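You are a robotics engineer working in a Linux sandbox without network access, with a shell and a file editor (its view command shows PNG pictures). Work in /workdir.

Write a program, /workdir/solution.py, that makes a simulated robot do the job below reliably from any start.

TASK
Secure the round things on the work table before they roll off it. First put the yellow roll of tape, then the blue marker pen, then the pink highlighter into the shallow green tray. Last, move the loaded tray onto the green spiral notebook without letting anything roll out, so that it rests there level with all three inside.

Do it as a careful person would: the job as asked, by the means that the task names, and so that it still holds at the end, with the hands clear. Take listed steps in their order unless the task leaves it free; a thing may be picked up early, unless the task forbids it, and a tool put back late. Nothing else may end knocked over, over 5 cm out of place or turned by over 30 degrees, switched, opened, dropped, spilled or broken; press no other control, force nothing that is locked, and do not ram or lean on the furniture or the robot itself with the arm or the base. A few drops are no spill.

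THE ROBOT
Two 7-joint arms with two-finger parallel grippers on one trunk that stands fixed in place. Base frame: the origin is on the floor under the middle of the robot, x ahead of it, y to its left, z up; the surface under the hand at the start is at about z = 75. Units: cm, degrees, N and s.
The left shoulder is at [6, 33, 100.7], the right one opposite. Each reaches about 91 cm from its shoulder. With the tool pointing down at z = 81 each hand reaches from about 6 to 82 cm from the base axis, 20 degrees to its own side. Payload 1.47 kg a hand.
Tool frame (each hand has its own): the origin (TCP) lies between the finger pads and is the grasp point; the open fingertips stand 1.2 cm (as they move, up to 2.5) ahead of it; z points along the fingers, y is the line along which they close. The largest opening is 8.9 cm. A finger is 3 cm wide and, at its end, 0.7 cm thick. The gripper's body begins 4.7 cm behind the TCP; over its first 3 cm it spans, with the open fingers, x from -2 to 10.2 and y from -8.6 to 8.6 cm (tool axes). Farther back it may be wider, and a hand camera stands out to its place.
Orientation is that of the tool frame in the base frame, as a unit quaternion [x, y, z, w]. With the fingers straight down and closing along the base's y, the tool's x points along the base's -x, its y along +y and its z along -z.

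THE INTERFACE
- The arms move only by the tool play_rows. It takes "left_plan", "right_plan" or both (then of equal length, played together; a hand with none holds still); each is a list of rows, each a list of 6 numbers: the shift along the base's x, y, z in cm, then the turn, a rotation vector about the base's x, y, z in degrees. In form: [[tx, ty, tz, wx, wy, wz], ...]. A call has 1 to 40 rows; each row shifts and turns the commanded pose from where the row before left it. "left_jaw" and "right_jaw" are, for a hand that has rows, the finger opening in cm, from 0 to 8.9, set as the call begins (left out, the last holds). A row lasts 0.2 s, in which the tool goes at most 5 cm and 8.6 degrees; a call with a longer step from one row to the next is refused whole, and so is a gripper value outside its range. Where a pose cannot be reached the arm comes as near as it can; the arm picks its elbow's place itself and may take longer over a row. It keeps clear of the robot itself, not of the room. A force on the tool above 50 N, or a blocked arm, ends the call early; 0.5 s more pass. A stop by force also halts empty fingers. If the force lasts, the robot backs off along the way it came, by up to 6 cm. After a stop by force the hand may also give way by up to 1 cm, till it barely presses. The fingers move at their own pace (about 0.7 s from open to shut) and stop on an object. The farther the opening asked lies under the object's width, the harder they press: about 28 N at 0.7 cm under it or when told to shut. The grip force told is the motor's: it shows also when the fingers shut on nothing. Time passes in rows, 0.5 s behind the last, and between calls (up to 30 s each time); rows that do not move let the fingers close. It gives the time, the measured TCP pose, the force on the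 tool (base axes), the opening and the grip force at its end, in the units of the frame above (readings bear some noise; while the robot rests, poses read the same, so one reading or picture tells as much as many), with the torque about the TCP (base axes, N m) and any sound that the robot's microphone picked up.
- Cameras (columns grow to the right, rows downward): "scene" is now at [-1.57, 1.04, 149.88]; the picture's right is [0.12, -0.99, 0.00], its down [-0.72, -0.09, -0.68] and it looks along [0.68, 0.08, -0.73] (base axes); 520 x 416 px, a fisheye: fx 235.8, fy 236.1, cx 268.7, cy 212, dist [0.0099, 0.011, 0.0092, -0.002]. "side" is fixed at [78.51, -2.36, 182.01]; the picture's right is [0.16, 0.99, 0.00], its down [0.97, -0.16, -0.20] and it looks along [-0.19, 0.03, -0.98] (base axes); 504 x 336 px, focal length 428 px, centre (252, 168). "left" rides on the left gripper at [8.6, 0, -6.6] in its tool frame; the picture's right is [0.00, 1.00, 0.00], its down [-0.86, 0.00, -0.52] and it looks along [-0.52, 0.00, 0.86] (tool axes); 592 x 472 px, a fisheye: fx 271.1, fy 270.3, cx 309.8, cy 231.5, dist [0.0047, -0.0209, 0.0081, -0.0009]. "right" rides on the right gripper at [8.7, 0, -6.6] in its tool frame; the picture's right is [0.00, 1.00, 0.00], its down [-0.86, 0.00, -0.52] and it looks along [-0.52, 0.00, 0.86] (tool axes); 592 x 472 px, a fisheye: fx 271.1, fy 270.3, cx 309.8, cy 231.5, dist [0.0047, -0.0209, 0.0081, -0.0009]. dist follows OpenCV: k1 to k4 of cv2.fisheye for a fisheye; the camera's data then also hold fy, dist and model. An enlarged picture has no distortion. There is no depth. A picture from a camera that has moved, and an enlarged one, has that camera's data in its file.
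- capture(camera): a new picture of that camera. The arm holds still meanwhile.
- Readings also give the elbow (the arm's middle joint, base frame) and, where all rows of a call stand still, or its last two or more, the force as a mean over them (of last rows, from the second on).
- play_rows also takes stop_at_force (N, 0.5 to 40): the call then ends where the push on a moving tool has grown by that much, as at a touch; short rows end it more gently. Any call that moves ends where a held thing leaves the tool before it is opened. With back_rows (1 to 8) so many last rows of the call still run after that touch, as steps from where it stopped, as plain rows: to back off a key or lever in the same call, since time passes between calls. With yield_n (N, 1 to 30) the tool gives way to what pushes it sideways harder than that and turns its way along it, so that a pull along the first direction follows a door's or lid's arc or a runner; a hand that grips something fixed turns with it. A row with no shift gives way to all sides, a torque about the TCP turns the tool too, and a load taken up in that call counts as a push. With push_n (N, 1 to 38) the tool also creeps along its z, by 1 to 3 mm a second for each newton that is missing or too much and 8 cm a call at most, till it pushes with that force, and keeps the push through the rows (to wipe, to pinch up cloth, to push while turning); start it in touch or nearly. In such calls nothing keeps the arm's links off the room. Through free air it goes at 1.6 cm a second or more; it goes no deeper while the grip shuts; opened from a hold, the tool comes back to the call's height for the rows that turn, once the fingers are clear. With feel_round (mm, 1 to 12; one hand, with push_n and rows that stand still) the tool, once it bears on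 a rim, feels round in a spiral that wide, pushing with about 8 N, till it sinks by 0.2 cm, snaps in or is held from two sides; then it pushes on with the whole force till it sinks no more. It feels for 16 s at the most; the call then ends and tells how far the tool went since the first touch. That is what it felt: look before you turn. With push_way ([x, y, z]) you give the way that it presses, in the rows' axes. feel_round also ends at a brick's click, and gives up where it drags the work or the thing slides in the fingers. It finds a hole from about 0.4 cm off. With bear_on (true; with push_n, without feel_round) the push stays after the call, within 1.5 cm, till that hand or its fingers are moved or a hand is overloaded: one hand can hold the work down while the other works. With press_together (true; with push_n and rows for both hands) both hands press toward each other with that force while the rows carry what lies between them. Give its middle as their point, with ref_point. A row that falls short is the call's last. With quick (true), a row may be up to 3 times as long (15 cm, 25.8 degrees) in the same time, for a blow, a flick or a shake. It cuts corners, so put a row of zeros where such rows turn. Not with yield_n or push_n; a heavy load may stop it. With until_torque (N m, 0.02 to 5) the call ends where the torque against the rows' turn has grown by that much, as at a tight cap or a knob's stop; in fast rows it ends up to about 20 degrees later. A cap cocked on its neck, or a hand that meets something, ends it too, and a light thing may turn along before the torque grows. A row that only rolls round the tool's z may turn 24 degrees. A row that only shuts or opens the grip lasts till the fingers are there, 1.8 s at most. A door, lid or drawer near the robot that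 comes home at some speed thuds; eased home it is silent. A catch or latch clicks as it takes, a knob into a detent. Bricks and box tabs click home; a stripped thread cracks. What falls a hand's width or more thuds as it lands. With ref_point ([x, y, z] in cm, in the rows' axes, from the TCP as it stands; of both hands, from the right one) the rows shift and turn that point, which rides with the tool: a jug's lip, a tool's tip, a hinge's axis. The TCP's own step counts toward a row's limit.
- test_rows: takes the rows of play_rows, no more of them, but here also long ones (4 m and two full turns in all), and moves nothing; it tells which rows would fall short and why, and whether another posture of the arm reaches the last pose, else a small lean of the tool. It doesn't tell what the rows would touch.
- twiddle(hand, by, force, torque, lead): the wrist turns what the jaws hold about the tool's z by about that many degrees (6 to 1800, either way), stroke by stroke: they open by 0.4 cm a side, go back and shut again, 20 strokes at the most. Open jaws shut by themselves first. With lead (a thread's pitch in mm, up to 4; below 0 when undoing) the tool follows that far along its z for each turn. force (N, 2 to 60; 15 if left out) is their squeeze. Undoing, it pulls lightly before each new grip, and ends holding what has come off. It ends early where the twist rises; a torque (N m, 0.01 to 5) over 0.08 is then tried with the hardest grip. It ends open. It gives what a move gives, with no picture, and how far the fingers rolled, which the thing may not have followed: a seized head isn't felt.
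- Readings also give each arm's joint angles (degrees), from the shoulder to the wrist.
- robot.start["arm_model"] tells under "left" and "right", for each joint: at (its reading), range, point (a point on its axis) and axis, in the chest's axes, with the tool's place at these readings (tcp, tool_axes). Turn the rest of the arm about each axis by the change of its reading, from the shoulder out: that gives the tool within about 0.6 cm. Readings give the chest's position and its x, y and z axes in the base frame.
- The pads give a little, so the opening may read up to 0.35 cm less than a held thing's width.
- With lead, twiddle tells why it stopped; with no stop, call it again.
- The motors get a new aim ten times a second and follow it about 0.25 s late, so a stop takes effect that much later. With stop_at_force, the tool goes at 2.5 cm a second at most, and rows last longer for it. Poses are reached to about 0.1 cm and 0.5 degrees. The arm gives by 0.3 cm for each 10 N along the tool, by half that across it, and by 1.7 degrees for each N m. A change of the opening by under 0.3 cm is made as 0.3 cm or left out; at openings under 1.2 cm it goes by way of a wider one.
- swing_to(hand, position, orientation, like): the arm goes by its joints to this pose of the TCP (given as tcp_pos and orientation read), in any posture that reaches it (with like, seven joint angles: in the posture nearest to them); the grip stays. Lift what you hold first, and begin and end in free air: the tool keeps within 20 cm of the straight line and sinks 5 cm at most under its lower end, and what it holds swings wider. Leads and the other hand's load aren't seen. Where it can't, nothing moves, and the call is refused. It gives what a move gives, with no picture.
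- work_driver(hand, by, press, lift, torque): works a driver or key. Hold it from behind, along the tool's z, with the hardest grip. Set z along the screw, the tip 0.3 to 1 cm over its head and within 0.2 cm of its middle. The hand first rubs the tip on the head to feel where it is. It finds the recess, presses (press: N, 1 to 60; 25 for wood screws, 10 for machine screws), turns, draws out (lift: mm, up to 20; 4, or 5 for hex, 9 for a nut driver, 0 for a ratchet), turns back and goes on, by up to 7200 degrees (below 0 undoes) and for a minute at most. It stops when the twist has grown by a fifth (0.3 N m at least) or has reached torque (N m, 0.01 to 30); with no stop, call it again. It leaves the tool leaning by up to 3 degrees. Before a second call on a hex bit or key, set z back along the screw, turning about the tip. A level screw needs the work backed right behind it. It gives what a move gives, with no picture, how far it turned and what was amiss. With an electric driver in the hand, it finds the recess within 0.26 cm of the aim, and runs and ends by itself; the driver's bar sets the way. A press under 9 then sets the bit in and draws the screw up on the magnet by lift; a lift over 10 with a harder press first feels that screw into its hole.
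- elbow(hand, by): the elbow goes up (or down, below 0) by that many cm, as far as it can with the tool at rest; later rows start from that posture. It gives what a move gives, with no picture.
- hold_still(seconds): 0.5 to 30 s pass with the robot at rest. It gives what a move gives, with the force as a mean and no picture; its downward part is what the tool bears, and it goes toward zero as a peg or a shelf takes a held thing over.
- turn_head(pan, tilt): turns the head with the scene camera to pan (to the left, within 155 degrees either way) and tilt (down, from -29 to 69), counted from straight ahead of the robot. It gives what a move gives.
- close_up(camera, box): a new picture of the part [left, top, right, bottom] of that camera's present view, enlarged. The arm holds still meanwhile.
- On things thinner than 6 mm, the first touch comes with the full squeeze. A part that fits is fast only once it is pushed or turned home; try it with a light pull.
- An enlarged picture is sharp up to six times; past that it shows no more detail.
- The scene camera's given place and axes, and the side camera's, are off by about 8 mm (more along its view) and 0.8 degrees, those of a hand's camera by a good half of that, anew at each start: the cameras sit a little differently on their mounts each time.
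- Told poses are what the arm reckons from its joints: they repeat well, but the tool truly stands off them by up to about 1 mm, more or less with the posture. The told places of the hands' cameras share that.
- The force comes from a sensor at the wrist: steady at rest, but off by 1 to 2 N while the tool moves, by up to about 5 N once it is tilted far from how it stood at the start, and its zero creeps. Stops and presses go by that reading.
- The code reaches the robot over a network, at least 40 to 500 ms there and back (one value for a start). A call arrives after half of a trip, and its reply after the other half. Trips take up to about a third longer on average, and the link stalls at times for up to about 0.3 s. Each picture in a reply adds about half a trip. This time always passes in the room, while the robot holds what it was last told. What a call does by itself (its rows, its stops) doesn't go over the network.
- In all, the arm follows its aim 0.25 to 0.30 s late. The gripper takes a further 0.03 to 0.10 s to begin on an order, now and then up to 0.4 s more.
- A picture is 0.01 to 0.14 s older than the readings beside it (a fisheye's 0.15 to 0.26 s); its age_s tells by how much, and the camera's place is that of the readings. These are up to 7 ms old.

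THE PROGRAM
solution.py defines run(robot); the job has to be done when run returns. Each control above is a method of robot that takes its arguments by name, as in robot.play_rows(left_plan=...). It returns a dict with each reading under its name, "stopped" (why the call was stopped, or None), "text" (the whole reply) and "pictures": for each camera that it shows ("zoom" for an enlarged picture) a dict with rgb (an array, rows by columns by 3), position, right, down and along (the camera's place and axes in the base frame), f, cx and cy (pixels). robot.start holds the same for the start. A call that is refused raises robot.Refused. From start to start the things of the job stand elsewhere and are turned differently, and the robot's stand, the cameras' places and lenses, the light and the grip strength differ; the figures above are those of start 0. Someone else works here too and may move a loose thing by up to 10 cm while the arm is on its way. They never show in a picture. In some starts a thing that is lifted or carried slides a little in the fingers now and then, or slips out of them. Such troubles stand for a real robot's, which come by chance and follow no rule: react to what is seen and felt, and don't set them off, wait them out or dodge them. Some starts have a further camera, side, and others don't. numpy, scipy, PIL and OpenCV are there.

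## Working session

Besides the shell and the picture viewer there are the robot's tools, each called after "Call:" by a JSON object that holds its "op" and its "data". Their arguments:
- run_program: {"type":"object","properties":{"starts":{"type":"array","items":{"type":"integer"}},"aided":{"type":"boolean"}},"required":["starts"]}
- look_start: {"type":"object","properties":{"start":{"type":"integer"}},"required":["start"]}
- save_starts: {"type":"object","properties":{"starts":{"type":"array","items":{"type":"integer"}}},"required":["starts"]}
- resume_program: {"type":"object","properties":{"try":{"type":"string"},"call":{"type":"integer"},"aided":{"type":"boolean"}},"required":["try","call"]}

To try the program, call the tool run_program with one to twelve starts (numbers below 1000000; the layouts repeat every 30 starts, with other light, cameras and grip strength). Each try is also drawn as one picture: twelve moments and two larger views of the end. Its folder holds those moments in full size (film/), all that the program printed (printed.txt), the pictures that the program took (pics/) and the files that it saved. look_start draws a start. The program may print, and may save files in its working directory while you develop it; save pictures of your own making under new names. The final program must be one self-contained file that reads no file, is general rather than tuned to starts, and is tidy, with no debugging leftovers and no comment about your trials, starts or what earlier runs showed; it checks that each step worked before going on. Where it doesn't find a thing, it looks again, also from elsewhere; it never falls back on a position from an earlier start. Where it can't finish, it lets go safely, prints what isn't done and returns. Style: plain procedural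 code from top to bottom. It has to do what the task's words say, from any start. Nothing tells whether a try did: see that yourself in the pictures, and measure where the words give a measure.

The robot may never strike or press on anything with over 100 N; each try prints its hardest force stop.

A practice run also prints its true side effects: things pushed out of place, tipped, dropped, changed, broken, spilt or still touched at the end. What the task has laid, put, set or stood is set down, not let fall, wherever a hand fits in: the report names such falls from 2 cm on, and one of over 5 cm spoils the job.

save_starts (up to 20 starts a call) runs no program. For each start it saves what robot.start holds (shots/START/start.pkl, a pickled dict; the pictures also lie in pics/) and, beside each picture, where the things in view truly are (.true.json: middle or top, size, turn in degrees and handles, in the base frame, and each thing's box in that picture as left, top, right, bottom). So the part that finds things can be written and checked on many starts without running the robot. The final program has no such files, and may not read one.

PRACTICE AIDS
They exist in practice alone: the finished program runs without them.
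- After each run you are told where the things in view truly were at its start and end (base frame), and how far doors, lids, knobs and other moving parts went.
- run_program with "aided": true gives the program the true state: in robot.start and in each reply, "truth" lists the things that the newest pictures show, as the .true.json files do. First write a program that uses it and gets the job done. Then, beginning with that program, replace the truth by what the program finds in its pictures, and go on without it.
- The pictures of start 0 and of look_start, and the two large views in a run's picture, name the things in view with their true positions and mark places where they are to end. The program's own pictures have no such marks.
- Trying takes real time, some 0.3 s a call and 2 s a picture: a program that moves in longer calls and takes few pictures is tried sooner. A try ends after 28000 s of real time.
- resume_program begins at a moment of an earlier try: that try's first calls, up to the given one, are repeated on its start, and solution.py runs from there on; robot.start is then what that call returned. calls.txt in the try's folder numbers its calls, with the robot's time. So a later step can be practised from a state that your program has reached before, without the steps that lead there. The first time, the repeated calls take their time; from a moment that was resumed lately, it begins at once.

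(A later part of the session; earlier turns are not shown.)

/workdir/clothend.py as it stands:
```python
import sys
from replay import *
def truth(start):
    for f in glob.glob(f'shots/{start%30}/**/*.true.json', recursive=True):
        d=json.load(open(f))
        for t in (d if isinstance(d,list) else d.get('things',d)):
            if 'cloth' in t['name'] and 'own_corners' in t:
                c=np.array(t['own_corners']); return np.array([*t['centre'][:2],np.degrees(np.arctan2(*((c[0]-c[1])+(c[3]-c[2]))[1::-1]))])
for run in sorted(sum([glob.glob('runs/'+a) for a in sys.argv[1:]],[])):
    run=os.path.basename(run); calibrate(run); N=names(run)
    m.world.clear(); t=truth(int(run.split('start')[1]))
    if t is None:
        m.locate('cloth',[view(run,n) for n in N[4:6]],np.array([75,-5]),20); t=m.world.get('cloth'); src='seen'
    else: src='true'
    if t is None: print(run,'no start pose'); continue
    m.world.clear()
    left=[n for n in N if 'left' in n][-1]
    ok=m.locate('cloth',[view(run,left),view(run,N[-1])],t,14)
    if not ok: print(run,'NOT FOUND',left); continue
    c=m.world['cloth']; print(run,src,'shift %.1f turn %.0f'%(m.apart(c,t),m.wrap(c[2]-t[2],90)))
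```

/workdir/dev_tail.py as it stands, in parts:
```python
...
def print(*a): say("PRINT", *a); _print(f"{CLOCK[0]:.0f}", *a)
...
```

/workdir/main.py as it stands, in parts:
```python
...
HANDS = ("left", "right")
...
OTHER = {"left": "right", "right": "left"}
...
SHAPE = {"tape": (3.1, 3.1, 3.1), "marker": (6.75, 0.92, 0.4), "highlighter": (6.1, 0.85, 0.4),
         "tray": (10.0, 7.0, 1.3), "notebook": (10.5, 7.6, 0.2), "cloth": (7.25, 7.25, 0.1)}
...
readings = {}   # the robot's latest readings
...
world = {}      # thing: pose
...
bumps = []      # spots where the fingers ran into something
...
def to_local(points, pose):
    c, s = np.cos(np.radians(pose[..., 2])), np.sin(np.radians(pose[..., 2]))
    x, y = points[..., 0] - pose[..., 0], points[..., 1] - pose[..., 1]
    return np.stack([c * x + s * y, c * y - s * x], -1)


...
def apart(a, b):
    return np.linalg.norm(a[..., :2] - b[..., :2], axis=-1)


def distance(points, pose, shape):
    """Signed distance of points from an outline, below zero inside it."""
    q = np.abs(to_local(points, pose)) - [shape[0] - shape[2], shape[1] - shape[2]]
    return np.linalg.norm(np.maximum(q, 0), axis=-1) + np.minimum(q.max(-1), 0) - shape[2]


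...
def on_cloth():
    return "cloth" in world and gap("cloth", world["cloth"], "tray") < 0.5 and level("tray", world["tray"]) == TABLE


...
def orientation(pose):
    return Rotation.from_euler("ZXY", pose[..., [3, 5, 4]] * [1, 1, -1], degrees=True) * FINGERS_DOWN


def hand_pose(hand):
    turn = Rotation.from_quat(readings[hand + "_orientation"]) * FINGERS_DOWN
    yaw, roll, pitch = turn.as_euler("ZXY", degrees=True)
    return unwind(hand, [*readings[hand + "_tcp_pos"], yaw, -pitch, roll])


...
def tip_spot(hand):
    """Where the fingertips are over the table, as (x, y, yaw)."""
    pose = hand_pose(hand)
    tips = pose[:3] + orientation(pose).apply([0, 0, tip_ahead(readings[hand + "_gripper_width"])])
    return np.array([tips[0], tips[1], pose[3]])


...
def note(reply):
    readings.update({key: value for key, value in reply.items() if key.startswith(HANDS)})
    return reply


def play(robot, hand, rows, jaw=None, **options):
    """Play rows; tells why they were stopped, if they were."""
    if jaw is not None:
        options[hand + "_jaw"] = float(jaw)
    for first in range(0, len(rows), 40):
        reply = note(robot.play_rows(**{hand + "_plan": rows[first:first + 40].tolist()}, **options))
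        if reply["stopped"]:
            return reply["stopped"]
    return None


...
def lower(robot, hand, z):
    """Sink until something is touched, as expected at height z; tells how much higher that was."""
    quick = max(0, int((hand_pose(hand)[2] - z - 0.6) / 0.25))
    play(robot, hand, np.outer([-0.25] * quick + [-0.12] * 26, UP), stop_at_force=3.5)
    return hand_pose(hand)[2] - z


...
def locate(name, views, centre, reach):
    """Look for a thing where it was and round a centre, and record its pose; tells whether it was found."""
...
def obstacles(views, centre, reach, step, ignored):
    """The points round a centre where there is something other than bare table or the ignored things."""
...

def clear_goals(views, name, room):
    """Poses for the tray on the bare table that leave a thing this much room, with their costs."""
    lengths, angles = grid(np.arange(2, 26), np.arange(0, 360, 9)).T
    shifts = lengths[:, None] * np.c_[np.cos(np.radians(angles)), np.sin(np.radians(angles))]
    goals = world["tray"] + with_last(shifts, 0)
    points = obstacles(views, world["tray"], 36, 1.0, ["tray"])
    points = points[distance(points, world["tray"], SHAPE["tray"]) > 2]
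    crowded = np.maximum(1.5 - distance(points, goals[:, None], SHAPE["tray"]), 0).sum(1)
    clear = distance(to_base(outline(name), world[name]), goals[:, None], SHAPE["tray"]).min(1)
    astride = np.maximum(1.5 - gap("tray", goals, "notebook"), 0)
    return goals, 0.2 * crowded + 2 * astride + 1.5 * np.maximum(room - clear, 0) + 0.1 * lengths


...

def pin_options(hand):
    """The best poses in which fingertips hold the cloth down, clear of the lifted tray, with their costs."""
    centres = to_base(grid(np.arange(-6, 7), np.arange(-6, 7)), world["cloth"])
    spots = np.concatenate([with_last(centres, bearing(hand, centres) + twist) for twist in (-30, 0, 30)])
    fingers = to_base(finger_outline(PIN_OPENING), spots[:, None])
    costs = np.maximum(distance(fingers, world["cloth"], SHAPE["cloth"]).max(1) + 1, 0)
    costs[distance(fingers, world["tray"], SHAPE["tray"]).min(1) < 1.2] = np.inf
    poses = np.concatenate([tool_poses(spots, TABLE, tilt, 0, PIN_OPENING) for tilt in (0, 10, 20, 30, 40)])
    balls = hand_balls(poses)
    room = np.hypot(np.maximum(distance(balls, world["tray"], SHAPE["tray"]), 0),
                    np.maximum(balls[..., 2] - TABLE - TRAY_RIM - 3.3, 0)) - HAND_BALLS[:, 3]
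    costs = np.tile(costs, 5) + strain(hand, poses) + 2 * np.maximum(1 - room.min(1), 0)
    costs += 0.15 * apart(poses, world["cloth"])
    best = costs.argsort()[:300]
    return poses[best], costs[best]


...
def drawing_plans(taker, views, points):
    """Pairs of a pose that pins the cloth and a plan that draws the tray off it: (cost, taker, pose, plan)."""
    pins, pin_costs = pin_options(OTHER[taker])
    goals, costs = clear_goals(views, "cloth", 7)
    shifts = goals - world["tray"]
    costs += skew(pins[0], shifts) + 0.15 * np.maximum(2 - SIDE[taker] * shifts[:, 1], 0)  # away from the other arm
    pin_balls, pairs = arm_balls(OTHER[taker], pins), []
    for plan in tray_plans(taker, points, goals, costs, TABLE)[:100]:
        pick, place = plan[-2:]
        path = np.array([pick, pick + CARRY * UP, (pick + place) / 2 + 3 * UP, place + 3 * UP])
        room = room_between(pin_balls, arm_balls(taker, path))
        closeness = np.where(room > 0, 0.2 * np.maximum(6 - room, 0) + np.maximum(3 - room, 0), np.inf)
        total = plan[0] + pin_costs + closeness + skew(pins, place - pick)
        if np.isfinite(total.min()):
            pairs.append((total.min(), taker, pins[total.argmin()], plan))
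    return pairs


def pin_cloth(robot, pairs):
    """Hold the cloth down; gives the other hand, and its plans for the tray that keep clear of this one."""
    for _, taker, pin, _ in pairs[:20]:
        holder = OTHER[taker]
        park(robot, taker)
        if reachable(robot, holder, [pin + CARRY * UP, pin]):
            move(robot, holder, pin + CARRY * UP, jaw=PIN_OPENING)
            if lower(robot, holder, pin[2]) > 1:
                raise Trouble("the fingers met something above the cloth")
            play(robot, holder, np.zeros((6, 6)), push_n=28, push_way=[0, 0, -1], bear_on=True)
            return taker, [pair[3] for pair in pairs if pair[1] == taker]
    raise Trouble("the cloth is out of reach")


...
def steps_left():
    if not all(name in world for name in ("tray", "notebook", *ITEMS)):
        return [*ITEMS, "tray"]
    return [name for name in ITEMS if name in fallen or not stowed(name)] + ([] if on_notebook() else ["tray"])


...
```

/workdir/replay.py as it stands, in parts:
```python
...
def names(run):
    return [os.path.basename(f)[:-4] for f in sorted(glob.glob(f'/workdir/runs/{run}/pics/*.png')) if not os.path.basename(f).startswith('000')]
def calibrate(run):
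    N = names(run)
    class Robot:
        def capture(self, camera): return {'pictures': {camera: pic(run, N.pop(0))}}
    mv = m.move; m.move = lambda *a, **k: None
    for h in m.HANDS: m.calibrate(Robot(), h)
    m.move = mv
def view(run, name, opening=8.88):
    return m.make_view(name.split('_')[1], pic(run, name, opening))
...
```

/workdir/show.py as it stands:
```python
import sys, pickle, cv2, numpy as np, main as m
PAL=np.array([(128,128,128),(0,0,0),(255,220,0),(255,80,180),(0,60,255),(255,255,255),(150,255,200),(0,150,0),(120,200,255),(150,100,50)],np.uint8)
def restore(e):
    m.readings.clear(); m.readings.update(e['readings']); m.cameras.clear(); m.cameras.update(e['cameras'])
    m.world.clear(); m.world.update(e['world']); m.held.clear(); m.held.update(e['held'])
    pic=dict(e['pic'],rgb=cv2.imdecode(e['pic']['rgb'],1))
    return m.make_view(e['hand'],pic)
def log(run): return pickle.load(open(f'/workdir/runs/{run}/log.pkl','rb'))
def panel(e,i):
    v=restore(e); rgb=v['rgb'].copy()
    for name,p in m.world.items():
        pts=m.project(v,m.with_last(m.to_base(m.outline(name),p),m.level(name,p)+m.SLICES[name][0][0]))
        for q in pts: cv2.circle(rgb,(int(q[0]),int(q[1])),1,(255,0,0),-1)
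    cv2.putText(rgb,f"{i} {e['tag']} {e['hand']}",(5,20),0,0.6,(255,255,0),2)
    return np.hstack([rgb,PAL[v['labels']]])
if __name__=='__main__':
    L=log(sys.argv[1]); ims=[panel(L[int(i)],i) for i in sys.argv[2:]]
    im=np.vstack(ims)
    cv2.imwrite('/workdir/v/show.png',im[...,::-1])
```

```bash
cd /workdir && python3 clothend.py '035_*' '036_*' | cut -c5- | tr '\n' ';'; echo; python3 - <<'E'
from replay import *
run='036_start226'; N=names(run); print(N)
calibrate(run)
for n in N[4:]:
    if 'right' not in n: continue
    v=view(run,n)
    if v['position'][2]<100: continue
    m.world.clear()
    a=m.locate('tray',[v],np.array([60,0]),25); b=a and m.locate('cloth',[v],np.array([72,1]),20)
    print(n,round(v['position'][2]),m.world.get('tray'),m.world.get('cloth'))
E
```

```text
start210 seen shift 0.3 turn 14;start211 seen shift 0.5 turn 5;start212 true shift 0.6 turn -2;start213 true shift 0.2 turn -2;start214 seen shift 0.4 turn 0;start215 seen shift 0.4 turn -3;start216 true shift 0.1 turn -2;start217 seen shift 0.1 turn -0;start218 true shift 1.1 turn 5;start219 true shift 0.4 turn -4;start221 true shift 0.9 turn -2;start222 seen shift 1.0 turn 7;start223 seen shift 0.1 turn -0;start224 seen shift 1.0 turn 0;start225 true shift 0.4 turn -2;start226 true shift 1.5 turn 6;start227 true shift 1.1 turn 1;start229 true shift 0.4 turn -2;
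['005_left', '007_left', '010_right', '012_right', '013_left', '014_right', '018_right', '022_left', '026_left', '036_left', '046_left', '049_left', '052_left', '062_left', '073_left', '076_left', '079_left', '089_left', '098_left', '102_left', '103_right', '107_right', '117_right', '128_left', '129_right', '133_left', '136_left', '137_right', '141_right', '153_left', '154_right', '157_left', '161_left', '162_right', '165_right', '177_left', '178_right', '181_left', '185_left', '186_right', '189_right', '200_left', '201_right', '205_left', '208_left', '209_right', '213_right', '224_left', '225_right', '228_left', '231_left', '232_right', '236_right', '247_left', '248_right', '251_left', '254_left', '255_right', '259_right', '266_left', '288_left', '291_right', '293_right', '296_right', '305_left', '312_right']
014_right 125 [63.94 -1.32 63.51] [71.87  1.92 11.95]
018_right 101 [63.85 -1.6  63.36] [71.31  0.63 21.81]
103_right 125 [64.09 -1.16 63.38] [72.33  1.46 18.27]
107_right 101 [63.95 -1.41 63.27] [71.55  0.78 21.82]
129_right 125 [65.4  -0.06 62.62] [73.36  2.2  17.18]
137_right 125 [65.36 -0.03 62.69] [73.3   2.22 17.49]
141_right 101 [65.25 -0.28 62.74] [72.91  1.82 20.36]
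154_right 125 [65.34 -0.04 62.49] [73.29  2.22 17.54]
162_right 125 [65.44 -0.06 62.38] [73.37  2.21 17.41]
165_right 101 [65.22 -0.25 62.64] [72.9   1.85 20.31]
178_right 125 [65.44 -0.   62.51] [73.39  2.25 17.23]
186_right 125 [65.39 -0.07 62.48] [73.34  2.2  17.04]
189_right 101 [65.27 -0.25 62.65] [72.92  1.86 20.32]
201_right 125 [65.39 -0.02 62.52] [73.37  2.27 17.3 ]
209_right 125 [65.43  0.   62.66] [73.42  2.29 17.11]
213_right 101 [65.29 -0.23 62.69] [73.01  1.85 20.68]
225_right 125 [65.46 -0.05 62.56] [73.41  2.24 16.83]
232_right 125 [65.44 -0.06 62.69] [73.4   2.21 16.93]
236_right 101 [65.24 -0.28 63.05] [72.86  1.85 20.86]
248_right 125 [65.39 -0.05 62.53] [73.35  2.2  17.28]
255_right 125 [65.41 -0.06 62.51] [73.36  2.21 17.22]
259_right 101 [65.2  -0.22 62.66] [72.84  1.86 20.68]
291_right 101 [46.63  5.59 61.03] [73.46  1.58 20.28]
293_right 101 [47.01  5.42 62.42] [73.78  0.57 16.68]
312_right 101 [ 65.36 -24.77 171.76] [73.42  1.58 20.83]
```

View /workdir/runs/036_start226/film.png

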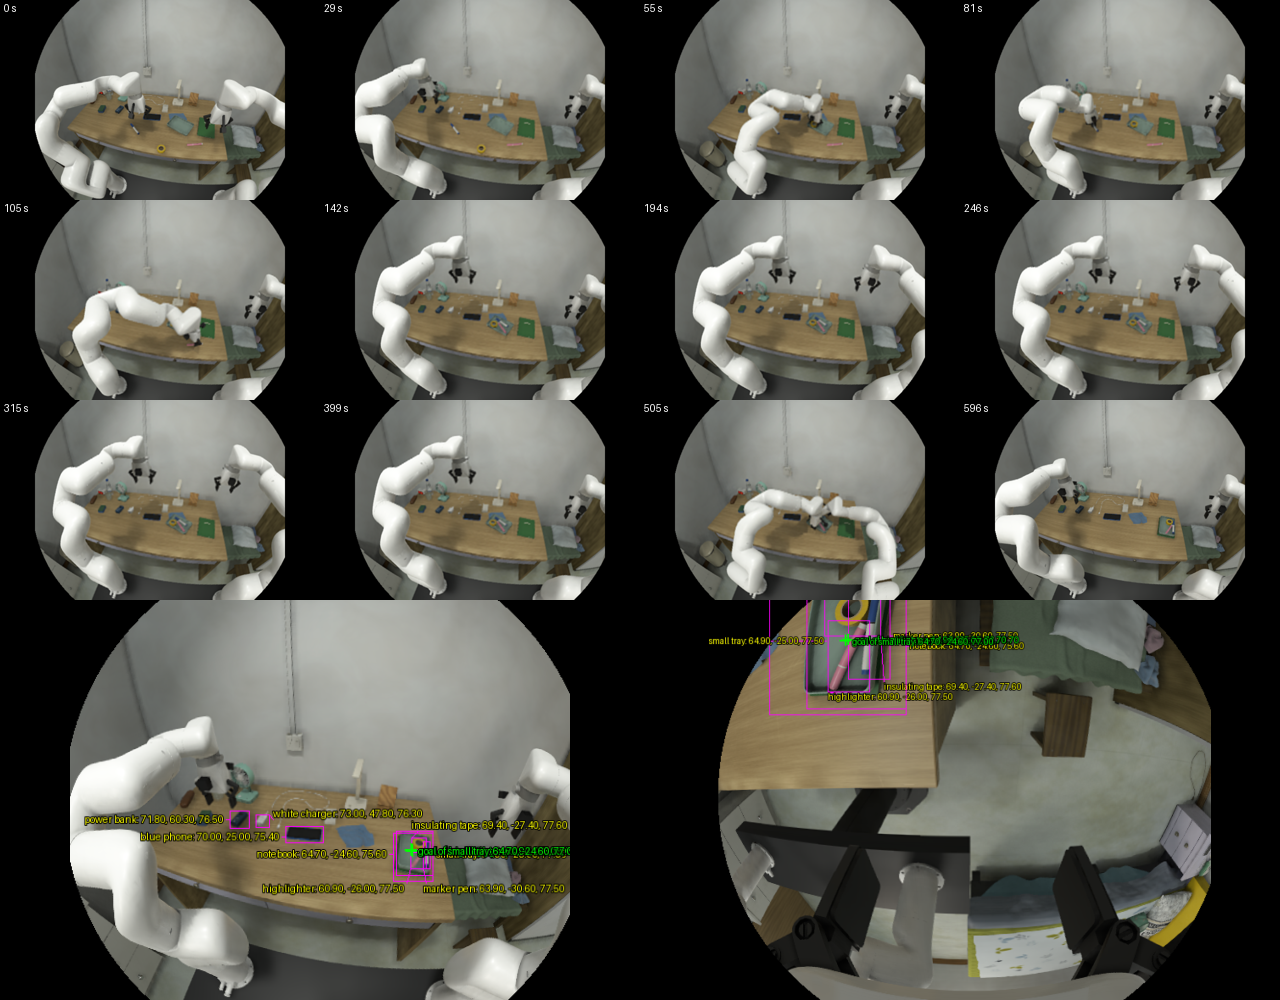

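```bash
cd /workdir && sed -n '84,128p' runs/036_start226/calls.txt | sed 's/play_rows/P/; s/ s / /' | tr '\n' ';'; cp solution.py final_036.py; cat > look_tail.py <<'E'

def run(robot):
    np.set_printoptions(precision=1, suppress=True, linewidth=200)
    note(robot.start)
    print(robot.start["stopped"])
    for h in HANDS: print(h, hand_pose(h), tip_spot(h), np.array(readings[h + "_force"]), np.array(readings[h + "_ft_torque"]), readings[h + "_gripper_width"])
    for h in HANDS: robot.capture(camera=h)
    robot.close_up(camera="scene", box=[200, 90, 340, 200])
E
cat main.py look_tail.py > solution.py
```

```text
84 152.3 P;85 155.1 P;86 155.2 capture;87 163.2 P;88 163.2 test_rows;89 167.0 P;90 172.2 P;91 174.0 P;92 174.0 test_rows;93 177.8 P;94 177.9 capture;95 180.0 P;96 181.6 P;97 183.2 P;98 184.8 P;99 186.3 P;100 187.9 P;101 190.9 P;102 193.6 P;103 193.7 capture;104 193.8 capture;105 201.1 P;106 203.9 P;107 204.0 capture;108 207.7 P;109 210.2 P;110 210.2 capture;111 210.3 capture;112 217.7 P;113 220.5 P;114 220.5 capture;115 228.3 P;116 228.3 test_rows;117 232.1 P;118 235.3 P;119 237.1 P;120 238.7 P;121 240.3 P;122 243.1 P;123 245.5 P;124 245.6 capture;125 245.7 capture;126 252.9 P;127 255.8 P;128 255.8 capture;
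```

Call:
{"op": "resume_program", "data": {"try": "036_start226", "call": 118}}

```text
start 226: the program ran to its end; ended at 236 s after 3 calls; force stops 0; side effects: cable box is still touched; picture: runs/037_start226/film.png
truly, at the start (base frame, cm): insulating tape middle [38.8, 10.6, 75.9], turned 20.0 degrees; small tray top [63.7, -1.5, 75.5], turned -117.0 degrees; marker pen middle [53.2, 36.0, 75.9], turned 50.0 degrees; highlighter middle [46.2, -13.9, 75.8], turned 101.0 degrees; small tray middle [63.7, -1.5, 76.3], turned -117.0 degrees; notebook middle [64.7, -24.6, 75.6], turned -99.0 degrees; blue phone middle [70.0, 25.0, 75.4], turned 4.0 degrees; table phone plug middle [72.5, 38.5, 75.3], turned -87.0 degrees; white charger middle [73.0, 47.8, 76.3], turned -95.0 degrees; screen cloth middle [71.7, 1.2, 75.1], its own corners [[77.1, 10.7, 75.1], [63.6, 6.8, 75.0], [66.5, -7.4, 75.0], [80.4, -3.4, 75.1]], 100% lying open; table wide usb plug middle [77.5, 47.4, 76.4], turned -95.0 degrees
truly, at the end (base frame, cm): insulating tape middle [65.1, 5.2, 76.5], turned 22.0 degrees; small tray top [65.1, -0.3, 75.5], turned -117.0 degrees; marker pen middle [68.2, -1.6, 76.4], turned 53.0 degrees; highlighter middle [62.4, -1.9, 76.3], turned -147.0 degrees; small tray middle [65.1, -0.3, 76.3], turned -117.0 degrees; notebook middle [64.7, -24.6, 75.6], turned -99.0 degrees; empty cable box middle [82.9, 14.7, 76.3], turned -176.0 degrees; screen cloth middle [73.1, 2.3, 75.1], its own corners [[77.5, 11.2, 75.1], [65.1, 8.0, 75.0], [67.8, -6.2, 75.0], [81.7, -2.3, 75.1]], 100% lying open; blue phone middle [70.0, 25.0, 75.4], turned 4.0 degrees; lamp button middle [92.1, 6.0, 77.3], slid to -0.0 (shut 0.0, open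 0.2); cordless reading lamp middle [95.0, 3.0, 87.5], turned -95.0 degrees; lamp head middle [90.5, 3.4, 100.7], turned to -0.4 degrees (shut -20.0, open 50.0); table charging cable middle [92.9, 34.8, 75.2]; gadget drawer middle [53.7, -0.5, 62.3], slid to 0.0 (shut 0.0, open 32.8); wooden phone stand middle [97.5, -13.1, 80.9], turned -100.0 degrees; table wide usb plug middle [77.5, 47.4, 76.4], turned -95.0 degrees
truly, parts that move: lamp head turns from -20 (shut) to 50 (open) degrees: -0.4 at the start, -0.4 to -0.4 on the way, -0.4 at the end; gadget drawer slides from 0 (shut) to 328 (open) mm: 0 at the start, 0 to 0 on the way, 0 at the end; stationery drawer slides from 0 (shut) to 328 (open) mm: 0 at the start, 0 to 0 on the way, 0 at the end; lamp button slides from 0 (shut) to 2 (open) mm: -0 at the start, -0 to -0 on the way, -0 at the end
stopped in row 13 (left hand): the force on the tool changed by as much as was asked; the commanded pose now lies on the row's line, as far along as the tool got
left [ 76.5  10.6  79.2 -47.7  29.5   0.1] [ 77.3   9.7 -47.7] [ 0.3 -0.4  0.5] [ 0. -0. -0.] 2.47
right [ 47.9 -46.1 107.9   0.2   0.    0.1] [ 47.9 -46.1   0.2] [ 0.1 -0.3 -0.1] [0. 0. 0.] 8.83
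```

```bash
cd /workdir && python3 - <<'E'
s=open('main.py').read()
def rep(a,b):
    global s
    assert s.count(a)==1,a
    s=s.replace(a,b)
rep('''def clear_goals(views, name, room):
''','''def surroundings(views):
    """The points round the tray where other things lie."""
    points = obstacles(views, world["tray"], 36, 1.0, ["tray"])
    return points[distance(points, world["tray"], SHAPE["tray"]) > 2]


def clear_goals(views, name, room):
''')
rep('''    points = obstacles(views, world["tray"], 36, 1.0, ["tray"])
    points = points[distance(points, world["tray"], SHAPE["tray"]) > 2]
    crowded = np.maximum(1.5 - distance(points, goals[:, None], SHAPE["tray"]), 0).sum(1)
''','''    crowded = np.maximum(1.5 - distance(surroundings(views), goals[:, None], SHAPE["tray"]), 0).sum(1)
''')
rep('''def pin_options(hand):
    """The best poses in which fingertips hold the cloth down, clear of the lifted tray, with their costs."""''',
'''def pin_options(hand, views):
    """The best poses in which fingertips hold the cloth down, clear of the lifted tray and the rest, with costs."""''')
rep('''    costs[distance(fingers, world["tray"], SHAPE["tray"]).min(1) < 1.2] = np.inf
''','''    costs += 0.2 * np.maximum(6 - apart(spots[:, None], surroundings(views)), 0).sum(1)
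    costs += sum(4 * (apart(spots, bump) < 2) for bump in bumps)
    costs[distance(fingers, world["tray"], SHAPE["tray"]).min(1) < 1.2] = np.inf
''')
rep('pin_options(OTHER[taker])','pin_options(OTHER[taker], views)')
rep('''            if lower(robot, holder, pin[2]) > 1:
''','''            if lower(robot, holder, pin[2]) > 1:
                bumps.append(tip_spot(holder))
''')
open('main.py','w').write(s)
E
awk 'length>120' main.py | wc -l
cat > off3.py <<'E'
"""Pin choice of two versions, replayed from the pictures of unaided runs."""
import sys, importlib, time
import replay
from replay import *
old=importlib.import_module('final_036')
for run in sorted(sum([glob.glob('runs/'+a) for a in sys.argv[1:]],[])):
    run=os.path.basename(run); calibrate(run); N=names(run)
    idx=[i for i in range(6,len(N)-2) if 'left' in N[i] and 'right' in N[i+1] and int(N[i+1][:3])==int(N[i][:3])+1 and 'right' in N[i+2]]
    for i in idx[::-1]:
        m.world.clear(); views=[view(run,N[i]),view(run,N[i+1])]
        if not all(m.locate(k,views,np.array([60,0]),62) for k in ('notebook','tray',*m.ITEMS)): continue
        m.locate('cloth',views,m.world['tray'],25)
        v=view(run,N[i+2]); m.locate('tray',[v],m.world['tray'],14)
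        if not m.on_cloth() or m.steps_left()!=['tray']: continue
        box=m.world['cloth'][:2]+[11.1,13.6]; s=run[4:]
        for mod in (old,m):
            if mod is old: old.world.clear(); old.world.update(m.world)
            pts=mod.obstacles([v],mod.world['tray'],13,0.25,['tray'])
            pairs=sorted((p for h in m.HANDS for p in mod.drawing_plans(h,views,pts)),key=lambda p:p[0])
            c,taker,pin,plan=pairs[0]; tip=(pin[:3]+m.orientation(pin).apply([0,0,2.47]))[:2]
            s+=' | %.1f pin by %s at %s box %.1f'%(c,m.OTHER[taker][0],np.round(m.to_local(tip,m.world['cloth'])),m.distance(tip,np.r_[box,4],(4.5,3,0)))
        print(s); break
E
(OMP_NUM_THREADS=1 python3 off3.py '034_*' '036_start22[4-9]' > o1.txt & OMP_NUM_THREADS=1 python3 off3.py '035_*' '036_start219' '036_start22[123]' > o2.txt; wait); cat o1.txt o2.txt
```

```text
0
start171 | 3.6 pin by l at [3. 2.] box 8.8 | 3.6 pin by l at [3. 2.] box 8.8
start172 | 5.9 pin by r at [ 5. -4.] box 13.3 | 5.9 pin by r at [ 5. -4.] box 13.3
start173 | 3.6 pin by r at [ 4. -4.] box 13.5 | 3.6 pin by r at [ 4. -4.] box 13.5
start174 | 4.5 pin by l at [4. 4.] box 6.7 | 4.5 pin by l at [4. 4.] box 6.7
start175 | 1.9 pin by r at [1. 1.] box 10.9 | 1.9 pin by r at [1. 1.] box 10.9
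start178 | 2.7 pin by r at [-2. -3.] box 15.9 | 2.7 pin by r at [-2. -3.] box 15.9
start198 | 3.6 pin by r at [-1. -3.] box 15.2 | 3.6 pin by r at [-1. -3.] box 15.2
start224 | 8.9 pin by r at [ 5. -5.] box 13.9 | 9.0 pin by r at [ 5. -5.] box 13.9
start226 | 6.7 pin by l at [6. 6.] box 3.9 | 7.3 pin by r at [ 3. -4.] box 13.7
start227 | 2.7 pin by l at [1. 1.] box 10.9 | 2.7 pin by l at [1. 1.] box 10.9
start229 | 4.5 pin by l at [3. 3.] box 8.1 | 4.5 pin by l at [3. 3.] box 8.1
start210 | 7.8 pin by l at [4. 4.] box 6.7 | 7.8 pin by l at [4. 4.] box 6.7
start211 | 2.6 pin by r at [ 2. -0.] box 11.0 | 2.6 pin by r at [ 2. -0.] box 11.0
start212 | 4.7 pin by r at [ 2. -4.] box 14.4 | 4.7 pin by r at [ 2. -4.] box 14.4
start215 | 5.8 pin by l at [1. 5.] box 8.8 | 5.8 pin by l at [1. 5.] box 8.8
start216 | 1.6 pin by r at [ 1. -0.] box 11.6 | 1.6 pin by r at [ 1. -0.] box 11.6
start218 | 6.6 pin by r at [ 2. -6.] box 16.0 | 7.6 pin by r at [ 2. -6.] box 16.0
start219 | 4.9 pin by l at [2. 4.] box 8.3 | 4.9 pin by l at [2. 4.] box 8.3
start221 | 1.9 pin by r at [-0. -0.] box 12.3 | 1.9 pin by r at [-0. -0.] box 12.3
start222 | 4.5 pin by r at [ 4. -3.] box 12.6 | 4.5 pin by r at [ 4. -3.] box 12.6
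```

```bash
cd /workdir && cp main.py solution.py && python3 -m py_compile solution.py && wc -l solution.py && diff final_036.py solution.py; ls
```

```text
1155 solution.py
990a991,996
> def surroundings(views):
>     """The points round the tray where other things lie."""
>     points = obstacles(views, world["tray"], 36, 1.0, ["tray"])
>     return points[distance(points, world["tray"], SHAPE["tray"]) > 2]
> 
> 
996,998c1002
<     points = obstacles(views, world["tray"], 36, 1.0, ["tray"])
<     points = points[distance(points, world["tray"], SHAPE["tray"]) > 2]
<     crowded = np.maximum(1.5 - distance(points, goals[:, None], SHAPE["tray"]), 0).sum(1)
---
>     crowded = np.maximum(1.5 - distance(surroundings(views), goals[:, None], SHAPE["tray"]), 0).sum(1)
1014,1015c1018,1019
< def pin_options(hand):
<     """The best poses in which fingertips hold the cloth down, clear of the lifted tray, with their costs."""
---
> def pin_options(hand, views):
>     """The best poses in which fingertips hold the cloth down, clear of the lifted tray and the rest, with costs."""
1019a1024,1025
>     costs += 0.2 * np.maximum(6 - apart(spots[:, None], surroundings(views)), 0).sum(1)
>     costs += sum(4 * (apart(spots, bump) < 2) for bump in bumps)
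1041c1047
<     pins, pin_costs = pin_options(OTHER[taker])
---
>     pins, pin_costs = pin_options(OTHER[taker], views)
1064a1071
>                 bumps.append(tip_spot(holder))
__pycache__
aided.py
an1.py
an2.py
an3.py
an4.py
an5.py
an6.py
an7.py
base_exp.py
brief.py
c1.pkl
c2.pkl
cloth_tail.py
clothchk.py
clothend.py
cmpfit.py
cmpsum.py
common.py
dbg1.py
dbg2.py
dev_tail.py
exp_free.py
exp_mid.py
exp_tail.py
final_036.py
fitarm.py
inject_tail.py
kin.py
lampchk.py
lampgap.py
lib_exp.py
look_tail.py
main.py
main_019.py
main_032.py
o1.txt
o2.txt
off1.py
off2.py
off3.py
off_old.py
pack.py
pics
pinchk.py
probe_tail.py
pull_tail.py
regress.py
replay.py
runs
sheet.py
shots
show.py
solution.py
start0
v
vis.py
```

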